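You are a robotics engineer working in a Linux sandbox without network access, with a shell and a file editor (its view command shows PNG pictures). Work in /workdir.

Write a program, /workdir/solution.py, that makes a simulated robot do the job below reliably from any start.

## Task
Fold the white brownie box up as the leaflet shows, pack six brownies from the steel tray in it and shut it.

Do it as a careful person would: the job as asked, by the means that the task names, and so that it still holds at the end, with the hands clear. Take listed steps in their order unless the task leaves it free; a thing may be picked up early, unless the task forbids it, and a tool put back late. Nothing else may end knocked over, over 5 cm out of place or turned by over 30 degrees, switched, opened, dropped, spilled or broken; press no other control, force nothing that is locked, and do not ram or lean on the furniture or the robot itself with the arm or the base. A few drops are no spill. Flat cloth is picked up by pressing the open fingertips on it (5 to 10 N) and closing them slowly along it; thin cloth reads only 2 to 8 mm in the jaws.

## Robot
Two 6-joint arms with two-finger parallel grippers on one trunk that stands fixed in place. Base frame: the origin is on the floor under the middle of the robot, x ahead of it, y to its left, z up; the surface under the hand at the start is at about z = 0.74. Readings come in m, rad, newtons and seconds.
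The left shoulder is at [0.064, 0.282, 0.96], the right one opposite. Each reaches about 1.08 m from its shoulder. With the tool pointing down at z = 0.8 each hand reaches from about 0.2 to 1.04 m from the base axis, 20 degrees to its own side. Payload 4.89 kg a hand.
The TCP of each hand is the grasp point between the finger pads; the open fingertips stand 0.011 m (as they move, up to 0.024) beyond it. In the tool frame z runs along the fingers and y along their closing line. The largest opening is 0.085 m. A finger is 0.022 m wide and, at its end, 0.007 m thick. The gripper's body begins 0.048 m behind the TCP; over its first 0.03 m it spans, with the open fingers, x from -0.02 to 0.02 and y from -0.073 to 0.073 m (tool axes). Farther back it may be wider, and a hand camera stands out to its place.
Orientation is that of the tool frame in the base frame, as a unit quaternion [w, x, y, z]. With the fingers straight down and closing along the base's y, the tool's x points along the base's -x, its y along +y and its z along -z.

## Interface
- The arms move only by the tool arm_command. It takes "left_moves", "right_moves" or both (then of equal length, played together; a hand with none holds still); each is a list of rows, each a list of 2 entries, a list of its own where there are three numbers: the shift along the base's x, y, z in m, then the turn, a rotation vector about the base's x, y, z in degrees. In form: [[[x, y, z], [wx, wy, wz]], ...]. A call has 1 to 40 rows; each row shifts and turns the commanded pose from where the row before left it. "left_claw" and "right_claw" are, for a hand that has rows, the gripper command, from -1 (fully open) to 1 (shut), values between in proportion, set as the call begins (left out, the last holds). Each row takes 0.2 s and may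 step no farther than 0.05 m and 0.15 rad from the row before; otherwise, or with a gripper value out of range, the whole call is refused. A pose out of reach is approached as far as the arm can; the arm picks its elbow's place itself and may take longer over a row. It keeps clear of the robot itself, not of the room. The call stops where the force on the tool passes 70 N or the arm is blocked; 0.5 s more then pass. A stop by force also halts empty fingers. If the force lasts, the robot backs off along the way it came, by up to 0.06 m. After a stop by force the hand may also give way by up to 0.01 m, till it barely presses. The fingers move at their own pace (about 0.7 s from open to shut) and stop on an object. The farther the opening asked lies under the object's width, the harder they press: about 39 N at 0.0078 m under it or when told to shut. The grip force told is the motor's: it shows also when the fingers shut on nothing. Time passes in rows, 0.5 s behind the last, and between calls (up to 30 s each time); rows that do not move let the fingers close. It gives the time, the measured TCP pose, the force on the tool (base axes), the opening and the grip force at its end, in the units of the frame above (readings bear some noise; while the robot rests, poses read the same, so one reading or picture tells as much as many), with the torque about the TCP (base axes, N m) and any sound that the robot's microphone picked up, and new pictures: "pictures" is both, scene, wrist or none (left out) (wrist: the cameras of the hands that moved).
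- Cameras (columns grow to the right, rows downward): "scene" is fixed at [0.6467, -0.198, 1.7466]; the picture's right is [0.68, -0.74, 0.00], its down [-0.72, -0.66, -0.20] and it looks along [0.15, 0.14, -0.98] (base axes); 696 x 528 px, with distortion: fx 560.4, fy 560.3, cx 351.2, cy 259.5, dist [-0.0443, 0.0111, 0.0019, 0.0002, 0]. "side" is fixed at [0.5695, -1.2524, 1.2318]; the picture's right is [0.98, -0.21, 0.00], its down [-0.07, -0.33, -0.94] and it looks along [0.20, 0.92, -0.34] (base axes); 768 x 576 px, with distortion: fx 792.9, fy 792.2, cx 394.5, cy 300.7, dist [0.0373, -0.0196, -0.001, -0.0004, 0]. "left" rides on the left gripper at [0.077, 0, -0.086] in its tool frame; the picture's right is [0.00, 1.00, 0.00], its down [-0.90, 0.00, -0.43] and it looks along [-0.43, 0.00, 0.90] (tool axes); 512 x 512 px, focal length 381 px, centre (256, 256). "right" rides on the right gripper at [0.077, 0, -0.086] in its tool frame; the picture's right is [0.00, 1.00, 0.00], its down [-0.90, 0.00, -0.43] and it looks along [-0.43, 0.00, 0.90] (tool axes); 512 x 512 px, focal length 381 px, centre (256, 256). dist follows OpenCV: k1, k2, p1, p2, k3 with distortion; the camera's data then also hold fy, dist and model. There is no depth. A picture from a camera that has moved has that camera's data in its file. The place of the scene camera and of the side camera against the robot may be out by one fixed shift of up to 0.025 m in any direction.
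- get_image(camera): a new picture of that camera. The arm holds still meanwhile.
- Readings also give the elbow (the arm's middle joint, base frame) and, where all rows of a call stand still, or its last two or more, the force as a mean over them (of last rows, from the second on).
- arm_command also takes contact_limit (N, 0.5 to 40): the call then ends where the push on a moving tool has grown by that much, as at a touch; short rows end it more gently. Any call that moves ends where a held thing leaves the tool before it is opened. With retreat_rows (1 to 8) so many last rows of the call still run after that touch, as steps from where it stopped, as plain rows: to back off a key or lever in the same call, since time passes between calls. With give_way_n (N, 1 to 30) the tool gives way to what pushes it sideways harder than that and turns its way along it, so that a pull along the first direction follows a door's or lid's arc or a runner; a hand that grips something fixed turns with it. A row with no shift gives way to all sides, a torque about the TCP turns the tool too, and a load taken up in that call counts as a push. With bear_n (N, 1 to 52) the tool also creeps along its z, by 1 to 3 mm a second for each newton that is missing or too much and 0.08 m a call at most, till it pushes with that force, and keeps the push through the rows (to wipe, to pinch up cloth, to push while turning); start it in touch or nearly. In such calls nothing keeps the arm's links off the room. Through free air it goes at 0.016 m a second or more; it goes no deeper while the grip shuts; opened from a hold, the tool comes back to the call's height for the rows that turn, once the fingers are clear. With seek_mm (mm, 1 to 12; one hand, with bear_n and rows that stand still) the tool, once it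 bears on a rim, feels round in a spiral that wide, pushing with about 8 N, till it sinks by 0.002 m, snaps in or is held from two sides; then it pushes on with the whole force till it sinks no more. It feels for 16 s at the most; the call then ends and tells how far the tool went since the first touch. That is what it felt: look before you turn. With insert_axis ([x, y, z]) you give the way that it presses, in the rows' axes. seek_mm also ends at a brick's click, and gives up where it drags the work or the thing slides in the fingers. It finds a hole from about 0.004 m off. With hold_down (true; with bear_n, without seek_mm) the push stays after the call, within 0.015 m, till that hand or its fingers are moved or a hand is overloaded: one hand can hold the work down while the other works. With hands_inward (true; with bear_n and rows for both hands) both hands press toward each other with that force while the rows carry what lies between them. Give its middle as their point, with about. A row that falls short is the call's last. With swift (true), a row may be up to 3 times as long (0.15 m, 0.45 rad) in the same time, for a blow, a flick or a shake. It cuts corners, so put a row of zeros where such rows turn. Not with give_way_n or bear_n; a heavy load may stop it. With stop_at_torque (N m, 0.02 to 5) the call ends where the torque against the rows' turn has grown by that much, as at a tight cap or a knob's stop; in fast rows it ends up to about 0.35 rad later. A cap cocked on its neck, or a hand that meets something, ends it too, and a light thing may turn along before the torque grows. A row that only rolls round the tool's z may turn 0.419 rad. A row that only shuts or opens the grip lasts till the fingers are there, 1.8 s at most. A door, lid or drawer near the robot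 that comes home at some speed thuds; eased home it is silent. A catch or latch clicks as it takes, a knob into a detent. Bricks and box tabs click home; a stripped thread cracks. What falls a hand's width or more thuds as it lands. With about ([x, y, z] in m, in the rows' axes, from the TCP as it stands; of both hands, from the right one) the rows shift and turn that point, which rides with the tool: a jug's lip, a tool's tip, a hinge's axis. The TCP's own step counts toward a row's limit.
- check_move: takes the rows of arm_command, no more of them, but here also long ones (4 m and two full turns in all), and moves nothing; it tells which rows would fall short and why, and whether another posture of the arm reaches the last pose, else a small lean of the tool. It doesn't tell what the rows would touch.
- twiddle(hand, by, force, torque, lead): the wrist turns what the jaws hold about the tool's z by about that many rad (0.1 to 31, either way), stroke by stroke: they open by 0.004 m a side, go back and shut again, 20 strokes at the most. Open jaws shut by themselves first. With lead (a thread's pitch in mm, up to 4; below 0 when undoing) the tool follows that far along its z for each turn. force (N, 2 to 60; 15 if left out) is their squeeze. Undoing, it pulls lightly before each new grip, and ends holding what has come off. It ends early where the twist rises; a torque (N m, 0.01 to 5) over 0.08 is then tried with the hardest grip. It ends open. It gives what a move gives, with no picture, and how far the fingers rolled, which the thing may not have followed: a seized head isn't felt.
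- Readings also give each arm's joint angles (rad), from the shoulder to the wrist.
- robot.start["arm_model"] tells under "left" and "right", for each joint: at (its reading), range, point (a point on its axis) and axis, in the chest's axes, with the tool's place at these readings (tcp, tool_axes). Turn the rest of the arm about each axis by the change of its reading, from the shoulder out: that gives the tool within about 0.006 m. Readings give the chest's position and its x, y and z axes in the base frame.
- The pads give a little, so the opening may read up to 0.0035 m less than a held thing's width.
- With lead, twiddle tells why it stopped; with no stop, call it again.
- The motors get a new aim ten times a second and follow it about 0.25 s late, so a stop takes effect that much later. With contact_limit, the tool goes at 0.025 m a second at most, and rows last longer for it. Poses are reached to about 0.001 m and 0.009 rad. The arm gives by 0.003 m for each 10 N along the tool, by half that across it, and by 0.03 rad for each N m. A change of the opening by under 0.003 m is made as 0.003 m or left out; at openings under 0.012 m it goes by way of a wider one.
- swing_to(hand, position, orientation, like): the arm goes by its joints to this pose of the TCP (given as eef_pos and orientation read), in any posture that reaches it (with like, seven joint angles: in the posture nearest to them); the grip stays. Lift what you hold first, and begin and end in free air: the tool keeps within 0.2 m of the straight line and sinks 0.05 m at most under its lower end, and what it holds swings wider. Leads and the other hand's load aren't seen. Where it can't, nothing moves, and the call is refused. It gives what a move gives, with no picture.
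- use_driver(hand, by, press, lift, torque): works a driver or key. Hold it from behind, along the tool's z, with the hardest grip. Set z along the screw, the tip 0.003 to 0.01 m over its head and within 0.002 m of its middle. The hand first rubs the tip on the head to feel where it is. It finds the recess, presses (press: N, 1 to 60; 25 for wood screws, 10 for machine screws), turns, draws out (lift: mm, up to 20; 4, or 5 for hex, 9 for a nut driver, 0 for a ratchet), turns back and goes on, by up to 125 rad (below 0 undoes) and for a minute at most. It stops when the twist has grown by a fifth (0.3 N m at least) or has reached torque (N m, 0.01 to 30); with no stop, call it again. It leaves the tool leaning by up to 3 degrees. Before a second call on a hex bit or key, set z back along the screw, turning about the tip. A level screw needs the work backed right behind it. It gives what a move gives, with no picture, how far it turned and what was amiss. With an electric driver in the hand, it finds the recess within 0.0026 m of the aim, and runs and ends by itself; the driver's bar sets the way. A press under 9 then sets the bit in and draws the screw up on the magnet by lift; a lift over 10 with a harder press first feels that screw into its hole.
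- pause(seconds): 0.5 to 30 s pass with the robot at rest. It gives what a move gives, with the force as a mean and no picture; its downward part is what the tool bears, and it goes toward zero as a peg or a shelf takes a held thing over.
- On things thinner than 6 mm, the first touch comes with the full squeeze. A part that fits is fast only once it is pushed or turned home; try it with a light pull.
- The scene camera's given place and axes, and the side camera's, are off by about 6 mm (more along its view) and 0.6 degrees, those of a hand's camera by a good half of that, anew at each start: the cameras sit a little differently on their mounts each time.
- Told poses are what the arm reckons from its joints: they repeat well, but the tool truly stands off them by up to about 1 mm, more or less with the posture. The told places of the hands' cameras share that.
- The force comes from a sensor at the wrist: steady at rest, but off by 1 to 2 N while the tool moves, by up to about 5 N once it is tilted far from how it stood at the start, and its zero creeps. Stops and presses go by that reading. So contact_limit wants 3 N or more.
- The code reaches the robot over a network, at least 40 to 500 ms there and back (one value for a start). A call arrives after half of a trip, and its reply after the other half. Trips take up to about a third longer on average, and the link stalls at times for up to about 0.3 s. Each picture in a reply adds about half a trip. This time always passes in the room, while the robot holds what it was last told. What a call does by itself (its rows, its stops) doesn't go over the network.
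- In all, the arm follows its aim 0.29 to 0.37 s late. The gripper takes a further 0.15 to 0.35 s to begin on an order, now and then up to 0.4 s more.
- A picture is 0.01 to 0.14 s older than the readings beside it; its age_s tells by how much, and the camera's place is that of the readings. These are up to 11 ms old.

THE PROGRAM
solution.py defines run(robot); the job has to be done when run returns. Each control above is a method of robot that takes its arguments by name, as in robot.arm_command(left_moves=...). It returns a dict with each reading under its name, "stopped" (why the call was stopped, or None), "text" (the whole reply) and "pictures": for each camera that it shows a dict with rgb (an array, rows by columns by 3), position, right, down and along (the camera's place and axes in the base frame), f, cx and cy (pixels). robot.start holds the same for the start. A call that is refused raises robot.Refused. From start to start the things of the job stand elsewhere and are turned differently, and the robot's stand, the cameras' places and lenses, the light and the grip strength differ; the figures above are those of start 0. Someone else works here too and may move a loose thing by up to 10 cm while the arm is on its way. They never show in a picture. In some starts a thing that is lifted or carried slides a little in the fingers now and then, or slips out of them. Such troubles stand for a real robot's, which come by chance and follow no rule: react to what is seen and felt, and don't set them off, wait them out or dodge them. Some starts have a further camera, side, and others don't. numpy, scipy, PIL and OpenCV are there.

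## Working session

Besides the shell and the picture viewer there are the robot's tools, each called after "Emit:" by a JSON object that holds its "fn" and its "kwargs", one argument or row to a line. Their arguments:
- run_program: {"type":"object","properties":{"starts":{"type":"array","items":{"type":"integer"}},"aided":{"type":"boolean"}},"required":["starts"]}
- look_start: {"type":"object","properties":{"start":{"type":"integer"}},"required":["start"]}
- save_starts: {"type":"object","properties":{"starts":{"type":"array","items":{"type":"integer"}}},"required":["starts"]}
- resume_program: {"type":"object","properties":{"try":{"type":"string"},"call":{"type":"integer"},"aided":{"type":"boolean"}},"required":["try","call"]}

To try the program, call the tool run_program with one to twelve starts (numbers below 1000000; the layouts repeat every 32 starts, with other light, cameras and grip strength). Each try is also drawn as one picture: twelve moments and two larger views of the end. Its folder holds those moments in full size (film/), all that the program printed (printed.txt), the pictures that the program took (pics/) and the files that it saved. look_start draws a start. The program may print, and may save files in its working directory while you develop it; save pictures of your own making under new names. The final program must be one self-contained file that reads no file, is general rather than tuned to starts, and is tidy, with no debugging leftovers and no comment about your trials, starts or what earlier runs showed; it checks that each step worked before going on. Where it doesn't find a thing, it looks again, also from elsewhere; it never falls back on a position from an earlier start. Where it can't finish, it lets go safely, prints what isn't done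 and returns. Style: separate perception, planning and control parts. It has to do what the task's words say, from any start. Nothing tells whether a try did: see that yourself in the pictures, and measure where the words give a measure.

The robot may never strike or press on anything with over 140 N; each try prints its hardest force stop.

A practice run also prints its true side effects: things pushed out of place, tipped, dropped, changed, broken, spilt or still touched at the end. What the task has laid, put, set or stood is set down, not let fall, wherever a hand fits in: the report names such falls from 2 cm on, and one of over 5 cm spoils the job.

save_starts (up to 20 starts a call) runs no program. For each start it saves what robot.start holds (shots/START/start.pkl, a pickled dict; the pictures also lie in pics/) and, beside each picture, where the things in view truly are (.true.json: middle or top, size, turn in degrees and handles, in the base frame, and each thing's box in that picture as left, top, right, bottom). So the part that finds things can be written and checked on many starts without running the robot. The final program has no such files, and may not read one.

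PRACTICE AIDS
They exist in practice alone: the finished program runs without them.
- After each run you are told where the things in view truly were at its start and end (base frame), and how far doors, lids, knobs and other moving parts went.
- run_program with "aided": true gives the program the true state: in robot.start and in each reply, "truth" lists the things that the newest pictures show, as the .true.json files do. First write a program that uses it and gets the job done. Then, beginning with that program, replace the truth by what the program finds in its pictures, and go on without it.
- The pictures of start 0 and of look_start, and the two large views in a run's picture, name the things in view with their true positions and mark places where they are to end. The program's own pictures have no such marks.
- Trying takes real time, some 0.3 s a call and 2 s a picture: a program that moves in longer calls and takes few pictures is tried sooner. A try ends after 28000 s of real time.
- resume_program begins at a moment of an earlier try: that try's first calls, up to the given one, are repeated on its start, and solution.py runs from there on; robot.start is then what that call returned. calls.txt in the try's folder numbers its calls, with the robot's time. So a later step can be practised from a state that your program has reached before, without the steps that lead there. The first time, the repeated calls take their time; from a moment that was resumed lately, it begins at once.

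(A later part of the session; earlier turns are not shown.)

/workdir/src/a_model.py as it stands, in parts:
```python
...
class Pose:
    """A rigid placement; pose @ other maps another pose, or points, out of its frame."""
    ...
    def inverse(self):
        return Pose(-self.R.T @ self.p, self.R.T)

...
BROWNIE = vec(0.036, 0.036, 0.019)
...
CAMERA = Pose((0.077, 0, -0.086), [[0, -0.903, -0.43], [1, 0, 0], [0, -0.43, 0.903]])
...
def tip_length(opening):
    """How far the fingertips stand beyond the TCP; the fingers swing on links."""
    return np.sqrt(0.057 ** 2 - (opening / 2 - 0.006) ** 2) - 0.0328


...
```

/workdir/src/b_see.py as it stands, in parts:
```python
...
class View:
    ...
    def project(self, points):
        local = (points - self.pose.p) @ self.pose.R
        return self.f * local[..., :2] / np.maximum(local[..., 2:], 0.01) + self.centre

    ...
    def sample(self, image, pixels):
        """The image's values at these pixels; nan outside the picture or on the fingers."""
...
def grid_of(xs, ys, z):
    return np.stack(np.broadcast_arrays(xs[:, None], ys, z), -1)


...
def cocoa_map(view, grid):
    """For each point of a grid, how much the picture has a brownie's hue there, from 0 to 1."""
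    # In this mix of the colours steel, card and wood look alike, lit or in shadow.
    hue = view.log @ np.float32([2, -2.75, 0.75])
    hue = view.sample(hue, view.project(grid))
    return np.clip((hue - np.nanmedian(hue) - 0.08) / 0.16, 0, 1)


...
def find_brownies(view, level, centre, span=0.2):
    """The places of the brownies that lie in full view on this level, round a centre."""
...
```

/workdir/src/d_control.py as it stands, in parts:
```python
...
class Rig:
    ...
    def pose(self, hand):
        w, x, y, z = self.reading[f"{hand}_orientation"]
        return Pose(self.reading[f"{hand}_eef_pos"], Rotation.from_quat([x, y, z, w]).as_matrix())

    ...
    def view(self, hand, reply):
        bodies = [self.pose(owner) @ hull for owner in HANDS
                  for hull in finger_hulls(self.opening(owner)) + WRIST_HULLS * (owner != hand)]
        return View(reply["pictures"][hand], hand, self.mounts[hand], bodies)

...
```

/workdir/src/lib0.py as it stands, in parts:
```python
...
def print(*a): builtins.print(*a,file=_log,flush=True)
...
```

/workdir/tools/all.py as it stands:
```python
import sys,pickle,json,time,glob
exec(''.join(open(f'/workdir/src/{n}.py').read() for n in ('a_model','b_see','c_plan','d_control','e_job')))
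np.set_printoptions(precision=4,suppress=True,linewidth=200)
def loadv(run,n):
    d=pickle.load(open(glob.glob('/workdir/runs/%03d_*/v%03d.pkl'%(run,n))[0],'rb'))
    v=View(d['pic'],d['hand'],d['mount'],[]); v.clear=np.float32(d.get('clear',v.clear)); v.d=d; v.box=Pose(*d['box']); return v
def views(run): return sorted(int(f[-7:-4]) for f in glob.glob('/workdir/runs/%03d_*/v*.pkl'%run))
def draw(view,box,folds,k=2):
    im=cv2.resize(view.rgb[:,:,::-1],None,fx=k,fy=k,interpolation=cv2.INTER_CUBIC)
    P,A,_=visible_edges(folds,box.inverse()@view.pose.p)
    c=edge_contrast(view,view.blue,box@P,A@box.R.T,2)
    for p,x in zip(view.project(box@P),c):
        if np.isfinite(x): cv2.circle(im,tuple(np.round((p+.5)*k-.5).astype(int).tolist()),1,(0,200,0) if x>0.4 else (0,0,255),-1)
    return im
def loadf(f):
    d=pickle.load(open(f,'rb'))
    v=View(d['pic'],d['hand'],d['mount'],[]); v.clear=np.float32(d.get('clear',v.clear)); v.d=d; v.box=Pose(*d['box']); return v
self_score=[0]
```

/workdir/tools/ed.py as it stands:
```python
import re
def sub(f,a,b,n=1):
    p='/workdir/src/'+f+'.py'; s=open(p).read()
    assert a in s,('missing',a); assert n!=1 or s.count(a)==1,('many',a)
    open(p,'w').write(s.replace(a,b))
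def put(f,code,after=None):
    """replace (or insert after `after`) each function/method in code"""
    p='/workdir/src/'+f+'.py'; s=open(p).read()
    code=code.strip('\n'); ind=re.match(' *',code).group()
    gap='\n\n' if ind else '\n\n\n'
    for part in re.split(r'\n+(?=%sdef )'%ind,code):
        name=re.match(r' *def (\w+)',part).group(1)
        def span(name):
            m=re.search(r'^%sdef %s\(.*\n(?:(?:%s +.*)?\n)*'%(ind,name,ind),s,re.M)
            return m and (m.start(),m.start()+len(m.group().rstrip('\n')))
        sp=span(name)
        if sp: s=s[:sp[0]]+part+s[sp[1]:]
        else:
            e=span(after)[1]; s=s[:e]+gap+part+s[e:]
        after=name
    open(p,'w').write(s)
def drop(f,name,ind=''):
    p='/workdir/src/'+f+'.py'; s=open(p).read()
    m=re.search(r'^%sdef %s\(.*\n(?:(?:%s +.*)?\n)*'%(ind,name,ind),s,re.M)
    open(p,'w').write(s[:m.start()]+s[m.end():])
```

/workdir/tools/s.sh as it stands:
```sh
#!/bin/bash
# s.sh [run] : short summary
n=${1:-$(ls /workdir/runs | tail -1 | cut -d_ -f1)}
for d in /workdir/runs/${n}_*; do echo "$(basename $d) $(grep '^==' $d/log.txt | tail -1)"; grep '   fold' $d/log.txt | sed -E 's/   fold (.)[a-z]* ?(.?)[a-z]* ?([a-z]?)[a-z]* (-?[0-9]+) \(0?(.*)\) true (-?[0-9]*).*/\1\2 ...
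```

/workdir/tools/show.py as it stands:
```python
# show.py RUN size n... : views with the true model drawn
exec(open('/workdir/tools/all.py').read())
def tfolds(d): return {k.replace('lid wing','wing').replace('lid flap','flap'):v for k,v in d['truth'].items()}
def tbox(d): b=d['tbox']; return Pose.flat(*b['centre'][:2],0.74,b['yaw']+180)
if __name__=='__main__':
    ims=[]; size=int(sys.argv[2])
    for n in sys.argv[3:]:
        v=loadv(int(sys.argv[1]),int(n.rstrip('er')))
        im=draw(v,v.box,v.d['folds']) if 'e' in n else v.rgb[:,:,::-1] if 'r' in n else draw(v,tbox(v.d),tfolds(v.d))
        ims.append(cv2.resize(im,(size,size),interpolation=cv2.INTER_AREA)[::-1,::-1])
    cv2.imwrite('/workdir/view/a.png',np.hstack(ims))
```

Emit:
{"fn": "run_program", "kwargs": {
  "starts": [26,3,8,13,25],
  "aided": true
}}

```text
start 26: the program ran to its end; ended at 629 s after 340 calls; force stops 0; side effects: none; picture: runs/049_start26/film.png
truly, at the start (base frame, m): white brownie box middle [0.759, -0.096, 0.741], turned 145.0 degrees; brownie middle [0.729, 0.199, 0.753], turned -95.0 degrees; white brownie box inside top [0.758, -0.097, 0.743], turned 145.0 degrees; brownie middle [0.661, 0.202, 0.753], turned -92.0 degrees; brownie middle [0.799, 0.256, 0.753], turned -92.0 degrees; brownie middle [0.797, 0.196, 0.753], turned -89.0 degrees; brownie middle [0.663, 0.262, 0.753], turned -95.0 degrees; brownie middle [0.731, 0.259, 0.753], turned -89.0 degrees; white brownie box right back ear middle [0.599, -0.128, 0.741], turned to 0.0 degrees (shut 90.0, open 0.0); white brownie box right side middle [0.666, -0.031, 0.741], turned to 0.0 degrees (shut 90.0, open 0.0); white brownie box right lid wing middle [0.54, -0.229, 0.741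], turned to 0.0 degrees (shut 90.0, open 0.0); white brownie box back wall middle [0.691, -0.193, 0.741], turned to -0.0 degrees (shut 90.0, open 0.0); white brownie box lid middle [0.626, -0.286, 0.741], turned to -0.0 degrees (shut 90.0, open 0.0); white brownie box right front ear middle [0.733, 0.065, 0.741], turned to -0.0 degrees (shut 90.0, open 0.0); steel tray middle [0.73, 0.229, 0.745], turned -92.0 degrees; white brownie box front wall middle [0.827, 0.001, 0.741], turned to -0.0 degrees (shut 90.0, open 0.0)
truly, at the end (base frame, m): white brownie box middle [0.7, 0.008, 0.741], turned -178.0 degrees; brownie middle [0.751, -0.022, 0.752], turned -88.0 degrees; white brownie box inside top [0.7, 0.006, 0.743], turned -178.0 degrees; brownie middle [0.749, 0.037, 0.752], turned -88.0 degrees; brownie middle [0.701, -0.024, 0.752], turned -88.0 degrees; brownie middle [0.699, 0.036, 0.752], turned -88.0 degrees; brownie middle [0.652, -0.025, 0.752], turned -88.0 degrees; brownie middle [0.651, 0.034, 0.752], turned -88.0 degrees; steel tray middle [0.73, 0.228, 0.745], turned -92.0 degrees; white brownie box lid middle [0.7, 0.001, 0.793], turned to 93.0 degrees (shut 90.0, open 0.0); white brownie box wall top middle [0.697, 0.096, 0.794], turned to 93.6 degrees (shut 90.0, open 0.0); white brownie box right lid wing middle [0.618, 0.001, 0.773], turned to 89.6 degrees (shut 90.0, open 0.0); white brownie box right side middle [0.613, 0.005, 0.768], turned to 90.2 degrees (shut 90.0, open 0.0); white brownie box lid flap middle [0.697, 0.088, 0.77], turned to 86.7 degrees (shut 90.0, open 0.0); white brownie box left lid wing middle [0.782, 0.007, 0.773], turned to 89.4 degrees (shut 90.0, open 0.0); white brownie box inner wall middle [0.697, 0.093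, 0.768], turned to 85.6 degrees (shut 90.0, open 0.0)
truly, parts that move: white brownie box right back ear turns from 90 (shut) to 0 (open) degrees: 0 at the start, -78.9 to 150.1 on the way, 89.5 at the end; white brownie box right side turns from 90 (shut) to 0 (open) degrees: 0 at the start, 0 to 161.2 on the way, 90.2 at the end; white brownie box right lid wing turns from 90 (shut) to 0 (open) degrees: 0 at the start, 0 to 172 on the way, 89.6 at the end; white brownie box back wall turns from 90 (shut) to 0 (open) degrees: -0 at the start, -0.5 to 90.5 on the way, 87.6 at the end; white brownie box lid turns from 90 (shut) to 0 (open) degrees: -0 at the start, -2.4 to 93 on the way, 93 at the end; white brownie box right front ear turns from 90 (shut) to 0 (open) degrees: -0 at the start, -78.9 to 150.8 on the way, 89.6 at the end; white brownie box front wall turns from 90 (shut) to 0 (open) degrees: -0 at the start, -0.3 to 90.5 on the way, 89.5 at the end; white brownie box left back ear turns from 90 (shut) to 0 (open) degrees: 0 at the start, -78.4 to 151.3 on the way, 89.5 at the end

start 3: the program ran to its end; ended at 681 s after 332 calls; force stops 0; side effects: none; picture: runs/049_start3/film.png
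truly, at the start (base frame, m): white brownie box middle [0.819, -0.061, 0.741], turned 172.0 degrees; brownie middle [0.91, 0.233, 0.753], turned -93.0 degrees; white brownie box inside top [0.818, -0.063, 0.743], turned 172.0 degrees; brownie middle [0.977, 0.226, 0.753], turned -96.0 degrees; brownie middle [0.842, 0.241, 0.753], turned -99.0 degrees; brownie middle [0.836, 0.181, 0.753], turned -96.0 degrees; brownie middle [0.903, 0.174, 0.753], turned -99.0 degrees; brownie middle [0.971, 0.166, 0.753], turned -93.0 degrees; white brownie box right lid wing middle [0.686, -0.28, 0.741], turned to 0.0 degrees (shut 90.0, open 0.0); white brownie box right back ear middle [0.691, -0.163, 0.741], turned to 0.0 degrees (shut 90.0, open 0.0); white brownie box lid middle [0.788, -0.291, 0.741], turned to 0.0 degrees (shut 90.0, open 0.0); white brownie box back wall middle [0.803, -0.179, 0.741], turned to -0.0 degrees (shut 90.0, open 0.0); white brownie box right side middle [0.707, -0.046, 0.741], turned to -0.0 degrees (shut 90.0, open 0.0); white brownie box lid flap middle [0.774, -0.398, 0.741], turned to 0.0 degrees (shut 90.0, open 0.0); white brownie box left lid wing middle [0.889, -0.308, 0.741], turned to 0.0 degrees (shut 90.0, open 0.0); white brownie box left back ear middle [0.915, -0.193, 0.741], turned to 0.0 degrees (shut 90.0, open 0.0)
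truly, at the end (base frame, m): white brownie box middle [0.795, -0.028, 0.741], turned -179.0 degrees; brownie middle [0.846, -0.061, 0.752], turned -89.0 degrees; white brownie box inside top [0.795, -0.03, 0.743], turned -179.0 degrees; brownie middle [0.845, -0.003, 0.752], turned -89.0 degrees; brownie middle [0.797, -0.062, 0.752], turned -89.0 degrees; brownie middle [0.796, -0.004, 0.752], turned -88.0 degrees; brownie middle [0.748, -0.063, 0.752], turned -89.0 degrees; brownie middle [0.747, -0.004, 0.752], turned -89.0 degrees; white brownie box lid middle [0.795, -0.036, 0.794], turned to 92.6 degrees (shut 90.0, open 0.0); steel tray middle [0.906, 0.203, 0.745], turned -96.0 degrees; white brownie box wall top middle [0.793, 0.06, 0.794], turned to 93.8 degrees (shut 90.0, open 0.0); white brownie box right lid wing middle [0.713, -0.034, 0.773], turned to 90.2 degrees (shut 90.0, open 0.0); white brownie box lid flap middle [0.793, 0.052, 0.772], turned to 87.1 degrees (shut 90.0, open 0.0); white brownie box right side middle [0.709, -0.031, 0.768], turned to 90.5 degrees (shut 90.0, open 0.0); white brownie box left lid wing middle [0.877, -0.03, 0.773], turned to 90.3 degrees (shut 90.0, open 0.0); white brownie box inner wall middle [0.793, 0.056, 0.768], turned to 85.5 degrees (shut 90.0, open 0.0)
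truly, parts that move: white brownie box right lid wing turns from 90 (shut) to 0 (open) degrees: 0 at the start, 0 to 172 on the way, 90.2 at the end; white brownie box right back ear turns from 90 (shut) to 0 (open) degrees: 0 at the start, -77.5 to 149.1 on the way, 89.5 at the end; white brownie box lid turns from 90 (shut) to 0 (open) degrees: 0 at the start, -2.4 to 92.6 on the way, 92.6 at the end; white brownie box back wall turns from 90 (shut) to 0 (open) degrees: -0 at the start, -0.4 to 90.5 on the way, 87.6 at the end; white brownie box right side turns from 90 (shut) to 0 (open) degrees: -0 at the start, -0 to 160.7 on the way, 90.5 at the end; white brownie box lid flap turns from 90 (shut) to 0 (open) degrees: 0 at the start, -1.4 to 94.5 on the way, 87.1 at the end; white brownie box left lid wing turns from 90 (shut) to 0 (open) degrees: 0 at the start, 0 to 172 on the way, 90.3 at the end; white brownie box left back ear turns from 90 (shut) to 0 (open) degrees: 0 at the start, -78.3 to 150.4 on the way, 89.5 at the end

start 8: the program ran to its end; ended at 717 s after 395 calls; force stops 0; side effects: none; picture: runs/049_start8/film.png
truly, at the start (base frame, m): white brownie box middle [0.774, -0.285, 0.741], turned -156.0 degrees; brownie middle [0.768, 0.06, 0.753], turned 167.0 degrees; white brownie box inside top [0.774, -0.287, 0.743], turned -156.0 degrees; brownie middle [0.692, 0.01, 0.753], turned 167.0 degrees; brownie middle [0.75, -0.006, 0.753], turned 164.0 degrees; brownie middle [0.728, 0.141, 0.753], turned 164.0 degrees; brownie middle [0.786, 0.125, 0.753], turned 161.0 degrees; brownie middle [0.71, 0.076, 0.753], turned 161.0 degrees; white brownie box right side middle [0.67, -0.331, 0.741], turned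 to -0.0 degrees (shut 90.0, open 0.0); white brownie box right back ear middle [0.717, -0.438, 0.741], turned to 0.0 degrees (shut 90.0, open 0.0); white brownie box back wall middle [0.821, -0.394, 0.741], turned to -0.0 degrees (shut 90.0, open 0.0); white brownie box right front ear middle [0.623, -0.223, 0.741], turned to -0.0 degrees (shut 90.0, open 0.0); white brownie box front wall middle [0.726, -0.177, 0.741], turned to -0.0 degrees (shut 90.0, open 0.0); white brownie box left side middle [0.877, -0.24, 0.741], turned to -0.0 degrees (shut 90.0, open 0.0); white brownie box wall top middle [0.714, -0.15, 0.741], turned to -0.0 degrees (shut 90.0, open 0.0); white brownie box left back ear middle [0.924, -0.348, 0.741], turned to 0.0 degrees (shut 90.0, open 0.0)
truly, at the end (base frame, m): white brownie box middle [0.698, -0.207, 0.741], turned -178.0 degrees; brownie middle [0.751, -0.239, 0.752], turned -178.0 degrees; white brownie box inside top [0.698, -0.209, 0.743], turned -178.0 degrees; brownie middle [0.751, -0.181, 0.752], turned -178.0 degrees; brownie middle [0.702, -0.241, 0.752], turned -178.0 degrees; brownie middle [0.702, -0.182, 0.752], turned -179.0 degrees; brownie middle [0.653, -0.241, 0.752], turned -179.0 degrees; brownie middle [0.652, -0.182, 0.752], turned -178.0 degrees; steel tray middle [0.739, 0.068, 0.745], turned 164.0 degrees; white brownie box lid middle [0.698, -0.214, 0.794], turned to 92.7 degrees (shut 90.0, open 0.0); white brownie box wall top middle [0.695, -0.119, 0.794], turned to 93.7 degrees (shut 90.0, open 0.0); white brownie box right lid wing middle [0.616, -0.214, 0.773], turned to 89.8 degrees (shut 90.0, open 0.0); white brownie box right side middle [0.612, -0.21, 0.768], turned to 90.2 degrees (shut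 90.0, open 0.0); white brownie box lid flap middle [0.696, -0.127, 0.771], turned to 87.0 degrees (shut 90.0, open 0.0); white brownie box left lid wing middle [0.78, -0.209, 0.773], turned to 89.8 degrees (shut 90.0, open 0.0); white brownie box inner wall middle [0.695, -0.123, 0.768], turned to 85.5 degrees (shut 90.0, open 0.0)
truly, parts that move: white brownie box right side turns from 90 (shut) to 0 (open) degrees: -0 at the start, -0 to 160.9 on the way, 90.2 at the end; white brownie box right back ear turns from 90 (shut) to 0 (open) degrees: 0 at the start, -78 to 148.7 on the way, 89.5 at the end; white brownie box back wall turns from 90 (shut) to 0 (open) degrees: -0 at the start, -0.6 to 90.5 on the way, 87.6 at the end; white brownie box right front ear turns from 90 (shut) to 0 (open) degrees: -0 at the start, -78.1 to 152.4 on the way, 89.6 at the end; white brownie box front wall turns from 90 (shut) to 0 (open) degrees: -0 at the start, -0.6 to 90.5 on the way, 89.5 at the end; white brownie box left side turns from 90 (shut) to 0 (open) degrees: -0 at the start, -0 to 161.1 on the way, 90 at the end; white brownie box wall top turns from 90 (shut) to 0 (open) degrees: -0 at the start, -0.1 to 98.2 on the way, 93.7 at the end; white brownie box left back ear turns from 90 (shut) to 0 (open) degrees: 0 at the start, -78.7 to 149.6 on the way, 89.5 at the end

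start 13: the program ran to its end; ended at 782 s after 346 calls; force stops 0; side effects: none; picture: runs/049_start13/film.png
truly, at the start (base frame, m): white brownie box middle [0.793, -0.082, 0.741], turned 152.0 degrees; brownie middle [0.783, 0.22, 0.753], turned -93.0 degrees; white brownie box inside top [0.792, -0.084, 0.743], turned 152.0 degrees; brownie middle [0.922, 0.272, 0.753], turned -93.0 degrees; brownie middle [0.919, 0.212, 0.753], turned -90.0 degrees; brownie middle [0.855, 0.276, 0.753], turned -90.0 degrees; brownie middle [0.851, 0.216, 0.753], turned -96.0 degrees; brownie middle [0.787, 0.28, 0.753], turned -96.0 degrees; white brownie box right lid wing middle [0.591, -0.24, 0.741], turned to -0.0 degrees (shut 90.0, open 0.0); white brownie box right back ear middle [0.638, -0.132, 0.741], turned to 0.0 degrees (shut 90.0, open 0.0); white brownie box lid middle [0.683, -0.286, 0.741], turned to 0.0 degrees (shut 90.0, open 0.0); white brownie box back wall middle [0.737, -0.186, 0.741], turned to -0.0 degrees (shut 90.0, open 0.0); white brownie box right side middle [0.693, -0.029, 0.741], turned to 0.0 degrees (shut 90.0, open 0.0); steel tray middle [0.853, 0.246, 0.745], turned -93.0 degrees; white brownie box lid flap middle [0.632, -0.381, 0.741], turned to 0.0 degrees (shut 90.0, open 0.0); white brownie box left lid wing middle [0.772, -0.338, 0.741], turned to 0.0 degrees (shut 90.0, open 0.0)
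truly, at the end (base frame, m): white brownie box middle [0.746, 0.019, 0.741], turned -179.0 degrees; brownie middle [0.796, -0.012, 0.752], turned -89.0 degrees; white brownie box inside top [0.746, 0.017, 0.743], turned -179.0 degrees; brownie middle [0.796, 0.046, 0.752], turned -89.0 degrees; brownie middle [0.747, -0.013, 0.752], turned -90.0 degrees; brownie middle [0.747, 0.046, 0.752], turned -89.0 degrees; brownie middle [0.698, -0.013, 0.752], turned -89.0 degrees; brownie middle [0.697, 0.044, 0.752], turned -90.0 degrees; white brownie box lid middle [0.746, 0.012, 0.794], turned to 92.9 degrees (shut 90.0, open 0.0); steel tray middle [0.853, 0.245, 0.745], turned -94.0 degrees; white brownie box wall top middle [0.745, 0.107, 0.794], turned to 93.7 degrees (shut 90.0, open 0.0); white brownie box right lid wing middle [0.664, 0.014, 0.773], turned to 91.0 degrees (shut 90.0, open 0.0); white brownie box right side middle [0.659, 0.018, 0.768], turned to 90.0 degrees (shut 90.0, open 0.0); white brownie box lid flap middle [0.745, 0.099, 0.771], turned to 86.9 degrees (shut 90.0, open 0.0); white brownie box left lid wing middle [0.827, 0.016, 0.773], turned to 91.2 degrees (shut 90.0, open 0.0); white brownie box inner wall middle [0.745, 0.104, 0.768], turned to 85.5 degrees (shut 90.0, open 0.0)
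truly, parts that move: white brownie box right lid wing turns from 90 (shut) to 0 (open) degrees: -0 at the start, -0 to 172 on the way, 91 at the end; white brownie box right back ear turns from 90 (shut) to 0 (open) degrees: 0 at the start, -78.1 to 149.8 on the way, 89.5 at the end; white brownie box lid turns from 90 (shut) to 0 (open) degrees: 0 at the start, -2.4 to 92.9 on the way, 92.9 at the end; white brownie box back wall turns from 90 (shut) to 0 (open) degrees: -0 at the start, -0.4 to 90.5 on the way, 87.6 at the end; white brownie box right side turns from 90 (shut) to 0 (open) degrees: 0 at the start, 0 to 160.9 on the way, 90 at the end; white brownie box lid flap turns from 90 (shut) to 0 (open) degrees: 0 at the start, -1.4 to 95.2 on the way, 86.9 at the end; white brownie box left lid wing turns from 90 (shut) to 0 (open) degrees: 0 at the start, 0 to 172 on the way, 91.2 at the end; white brownie box left back ear turns from 90 (shut) to 0 (open) degrees: 0 at the start, -77.9 to 150.2 on the way, 89.5 at the end

start 25: the program ran to its end; ended at 689 s after 335 calls; force stops 0; side effects: none; picture: runs/049_start25/film.png
truly, at the start (base frame, m): white brownie box middle [0.772, -0.239, 0.741], turned 145.0 degrees; brownie middle [0.774, 0.017, 0.753], turned -91.0 degrees; white brownie box inside top [0.771, -0.24, 0.743], turned 145.0 degrees; brownie middle [0.703, 0.075, 0.753], turned -91.0 degrees; brownie middle [0.706, 0.015, 0.753], turned -88.0 degrees; brownie middle [0.839, 0.08, 0.753], turned -88.0 degrees; brownie middle [0.771, 0.077, 0.753], turned -85.0 degrees; brownie middle [0.842, 0.02, 0.753], turned -85.0 degrees; white brownie box right back ear middle [0.612, -0.271, 0.741], turned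 to 0.0 degrees (shut 90.0, open 0.0); white brownie box right lid wing middle [0.554, -0.373, 0.741], turned to 0.0 degrees (shut 90.0, open 0.0); white brownie box lid middle [0.64, -0.429, 0.741], turned to -0.0 degrees (shut 90.0, open 0.0); white brownie box back wall middle [0.705, -0.336, 0.741], turned to -0.0 degrees (shut 90.0, open 0.0); white brownie box right side middle [0.679, -0.174, 0.741], turned to 0.0 degrees (shut 90.0, open 0.0); white brownie box lid flap middle [0.578, -0.518, 0.741], turned to 0.0 degrees (shut 90.0, open 0.0); white brownie box left lid wing middle [0.722, -0.49, 0.741], turned to 0.0 degrees (shut 90.0, open 0.0); white brownie box left back ear middle [0.798, -0.4, 0.741], turned to 0.0 degrees (shut 90.0, open 0.0)
truly, at the end (base frame, m): white brownie box middle [0.696, -0.176, 0.741], turned -179.0 degrees; brownie middle [0.746, -0.209, 0.752], turned -90.0 degrees; white brownie box inside top [0.696, -0.178, 0.743], turned -179.0 degrees; brownie middle [0.746, -0.15, 0.752], turned -89.0 degrees; brownie middle [0.698, -0.209, 0.752], turned -90.0 degrees; brownie middle [0.695, -0.151, 0.752], turned -89.0 degrees; brownie middle [0.647, -0.21, 0.752], turned -89.0 degrees; brownie middle [0.647, -0.152, 0.752], turned -89.0 degrees; steel tray middle [0.772, 0.046, 0.745], turned -88.0 degrees; white brownie box lid middle [0.696, -0.183, 0.794], turned to 92.5 degrees (shut 90.0, open 0.0); white brownie box wall top middle [0.695, -0.088, 0.794], turned to 93.7 degrees (shut 90.0, open 0.0); white brownie box right lid wing middle [0.614, -0.181, 0.773], turned to 89.9 degrees (shut 90.0, open 0.0); white brownie box lid flap middle [0.695, -0.096, 0.772], turned to 87.2 degrees (shut 90.0, open 0.0); white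 brownie box right side middle [0.609, -0.177, 0.768], turned to 90.0 degrees (shut 90.0, open 0.0); white brownie box left lid wing middle [0.778, -0.179, 0.773], turned to 89.9 degrees (shut 90.0, open 0.0); white brownie box inner wall middle [0.695, -0.092, 0.768], turned to 85.5 degrees (shut 90.0, open 0.0)
truly, parts that move: white brownie box right back ear turns from 90 (shut) to 0 (open) degrees: 0 at the start, -78.9 to 148.3 on the way, 89.5 at the end; white brownie box right lid wing turns from 90 (shut) to 0 (open) degrees: 0 at the start, 0 to 172 on the way, 89.9 at the end; white brownie box lid turns from 90 (shut) to 0 (open) degrees: -0 at the start, -2.4 to 92.5 on the way, 92.5 at the end; white brownie box back wall turns from 90 (shut) to 0 (open) degrees: -0 at the start, -0.6 to 90.5 on the way, 87.6 at the end; white brownie box right side turns from 90 (shut) to 0 (open) degrees: 0 at the start, 0 to 161.2 on the way, 90 at the end; white brownie box lid flap turns from 90 (shut) to 0 (open) degrees: 0 at the start, -1.5 to 96.7 on the way, 87.2 at the end; white brownie box left lid wing turns from 90 (shut) to 0 (open) degrees: 0 at the start, 0 to 172 on the way, 89.9 at the end; white brownie box left back ear turns from 90 (shut) to 0 (open) degrees: 0 at the start, -78.8 to 149.6 on the way, 89.5 at the end
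```

```bash
cd /workdir && tools/s.sh | grep -v "^fs "; grep -h "   held" runs/049*/log.txt | sort | uniq -c
```

```text
049_start13 == end after call 346
real 1168 {nlw: 91 nbe: 90 lid: 93 bw: 88 ns: 90 lf: 87 flw: 91 fbe: 90 fs: 90 fw: 90 wt: 94 iw: 86 ffe: 90 nfe: 90}
049_start25 == end after call 335
real 1052 {nbe: 90 nlw: 90 lid: 92 bw: 88 ns: 90 lf: 87 flw: 90 fbe: 90 fw: 90 wt: 94 nfe: 90 fs: 90 iw: 86 ffe: 90}
049_start26 == end after call 340
real 945 {nbe: 90 ns: 90 nlw: 90 bw: 88 lid: 93 nfe: 90 fw: 90 fbe: 90 flw: 89 fs: 90 lf: 87 wt: 94 iw: 86 ffe: 90}
049_start3 == end after call 332
real 1019 {nlw: 90 nbe: 90 lid: 93 bw: 88 ns: 90 lf: 87 flw: 90 fbe: 90 nfe: 90 fs: 90 fw: 90 wt: 94 iw: 86 ffe: 90}
049_start8 == end after call 395
real 1086 {ns: 90 nbe: 90 bw: 88 nfe: 90 fw: 90 fs: 90 wt: 94 fbe: 90 nlw: 90 lid: 93 flw: 90 lf: 87 iw: 86 ffe: 90}
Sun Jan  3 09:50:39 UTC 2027
      6    held False
     54    held True
```

```bash
cd /workdir && mkdir -p backup && cp -r src backup/src_049 && grep -c "held False" runs/049*/log.txt | tr '\n' ' '; grep "^==" runs/049_start8/log.txt | awk '{printf "%s:%s ",$2,$5}'; echo; sed -n '/== slide_to_edge/,/== raise_sides/p' runs/049_start8/log.txt | grep -B1 --no-group-separator "match" | grep match | awk 'NR%2==1' | cut -c10-60 | tr '\n' ';'; cat > /tmp/t1.py <<'E'
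exec(open('/workdir/tools/show.py').read().split("if __name__")[0])
ims=[]
for s in (13,25,26,3,8):
    o=[]
    for f in sorted(glob.glob('runs/049_start%d/v*.pkl'%s)):
        v=loadf(f)
        if v.hand!='left' or v.pose.p[2]>1.0 or v.clear[400,150]<0.5 and v.clear[400,200]>0.5: continue
        tool=v.told@Pose(CAMERA.p,CAMERA.R).inverse()
        ticks = np.arange(-0.06, 0.06, 0.002); grid = grid_of(ticks, ticks, tip_length(BROWNIE[0]) - 0.008)
        x=np.nanmean(cocoa_map(v, tool @ grid)[abs(grid[..., :2]).max(-1) < 0.009])
        if v.clear[330,190]>0.5: continue
        o.append('%.2f'%x)
        if x<.3 and len(ims)<2:
            im=v.rgb[:,:,::-1].copy()
            for p in v.project(tool@grid)[abs(grid[..., :2]).max(-1) < 0.009][::4]: cv2.circle(im,tuple(p.astype(int).tolist()),1,(0,255,0),-1)
            ims.append(im[130:430,80:430])
    print(s,*o)
cv2.imwrite('view/a.png',np.hstack(ims))
E
python3 /tmp/t1.py
```

```text
runs/049_start13/log.txt:2 runs/049_start25/log.txt:2 runs/049_start26/log.txt:0 runs/049_start3/log.txt:0 runs/049_start8/log.txt:2 survey:0 slide_to_edge:9 raise_sides:42 fold_ears:70 raise_front_wall:116 lock_front_wall:129 raise_back_wall:144 bend_lid_parts:156 crease_wings:179 slide_to_tray:190 pack:201 shut:366 end:395 
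0.95 [ 0.7016 -0.312 ] 22.8 err [-0.4 -1. ];0.94 [ 0.7846 -0.2995] 1.1 err [-1.4 -1.5];0.94 [ 0.658  -0.2989] -2.2 err [-1.  -1.9];0.93 [ 0.6613 -0.2976] 0.0 err [-0.7 -0.6];0.95 [ 0.6453 -0.2982] -0.1 err [-0.7 -1.2];13 0.20 0.99 0.25 0.97 0.71 0.99 0.83 0.92 0.80 0.98 0.89 0.87
25 0.24 0.86 0.22 0.78 0.52 0.91 0.84 0.79 0.92 0.90 0.89 0.78
26 0.32 1.00 0.38 1.00 0.42 1.00 0.93 0.99 0.95 0.99 0.94 0.95
3 0.23 1.00 0.36 1.00 0.76 1.00 0.94 0.99 0.96 1.00 0.95 0.96
8 0.12 0.74 0.20 0.88 0.70 0.88 0.86 0.84 0.79 0.90 0.88 0.85
```

View /workdir/view/a.png

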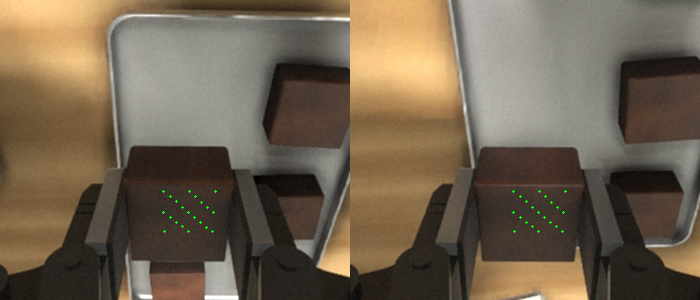

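```bash
cd /workdir && python3 - <<'E'
exec(open('/workdir/tools/ed.py').read())
sub('b_see','''    hue = view.sample(hue, view.project(grid))
    return np.clip((hue - np.nanmedian(hue) - 0.08) / 0.16, 0, 1)''','''    hue -= np.median(hue[view.clear > 0])
    return np.clip((view.sample(hue, view.project(grid)) - 0.08) / 0.16, 0, 1)''')
E
sed -i 's/^cv2.imwrite.*//' /tmp/t1.py; python3 /tmp/t1.py | cut -c1-32; sed -n '/== pack/,/== shut/p' runs/049_start8/log.txt | grep -v "match\|held" | sed -E 's/^#([0-9]+) [0-9]+s (.)[a-z_]* L\(([-0-9]+ [-0-9]+ [0-9]+)\.[0-9]\) F\(([^)]*)\) w([0-9]+).*/\1\2 \3 w\5/' | grep "l \| 9[0-9] w8\| 10[0-9] w8" | tr '\n' ';'
```

```text
13 0.23 1.00 0.32 0.99 0.74 0.99
25 0.23 0.89 0.37 0.84 0.58 0.92
26 0.58 1.00 0.83 1.00 0.65 1.00
3 0.29 1.00 0.47 1.00 0.86 1.00 
8 0.15 0.76 0.18 0.90 0.86 0.88 
== pack after call 201 real 712;203l -9 150 310 w85;205l 72 260 309 w85;207t 52 203 99 w85;230l -9 149 310 w85;232l 72 260 309 w85;234t -3 219 98 w85;257l -9 150 309 w85;259l 72 260 309 w85;261t 74 266 98 w85;284l -10 149 310 w85;286l 72 261 310 w85;288t 18 284 98 w85;311l -9 150 310 w85;313l 71 260 309 w85;315t 97 332 98 w85;338l -9 149 310 w85;340l 72 260 310 w85;342t 36 350 99 w85;365l -9 150 310 w85;== shut after call 366 real 956;
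```

```bash
cd /workdir && cat > tools/t_brownie.py <<'E'
exec(open('/workdir/tools/show.py').read().split("if __name__")[0])
from multiprocessing import Pool
def old(view, grid):
    hue = view.sample(view.log @ np.float32([2, -2.75, 0.75]), view.project(grid))
    return np.clip((hue - np.nanmedian(hue) - 0.08) / 0.16, 0, 1)
new=cocoa_map
def one(f):
    global cocoa_map
    v=loadf(f)
    if v.hand!='left' or v.clear[330,190]<0.5 or not v.d['brownies']: return
    T=np.array([b['centre'] for b in v.d['brownies']]); o=[]
    close=v.pose.p[2]<1.0
    c=T[np.argmin(np.linalg.norm(T-(v.told@CAMERA.inverse()).p,axis=1))] if close else T.mean(0)
    for cocoa_map in (old,new):
        F=find_brownies(v,.744,c,.07 if close else .25); e=[np.linalg.norm(T[:,:2]-b.p[:2],axis=1).min() for b in F]
        o+=[sum(x<.008 for x in e),sum(x>=.008 for x in e),max([x for x in e if x<.008]+[0])*1000]
    return [close]+o
with Pool(2) as p: R=np.array([r for r in p.map(one,sorted(glob.glob('/workdir/runs/%s*/v*.pkl'%sys.argv[1]))) if r])
for k in (0,1): a=R[R[:,0]==k]; print(k,len(a),'old',a[:,1:3].sum(0),a[:,3].max().round(1),'new',a[:,4:6].sum(0),a[:,6].max().round(1))
E
python3 tools/t_brownie.py '04[79]'; python3 - <<'E'
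exec(open('/workdir/tools/show.py').read().split("if __name__")[0])
for f in sorted(glob.glob('runs/049_start8/v2[0-2]*.pkl')):
    v=loadf(f)
    if v.clear[330,190]<0.5: hue=v.log @ np.float32([2, -2.75, 0.75]); print(v.rgb[320:360,240:280].mean((0,1)).round(),hue[320:360,240:280].mean().round(2),v.rgb[285:300,240:280].mean((0,1)).round(),hue[285:300,240:280].mean().round(2),np.median(hue[v.clear>0]).round(2))
E
```

```text
0 127 old [663.   1.] 4.5 new [663.   1.] 4.5
1 73 old [128.   0.] 7.6 new [126.   0.] 7.6
[45. 36. 32.] 0.28 [32. 22. 19.] 0.42 0.11
[38. 31. 27.] 0.26 [36. 26. 23.] 0.38 -0.01
```

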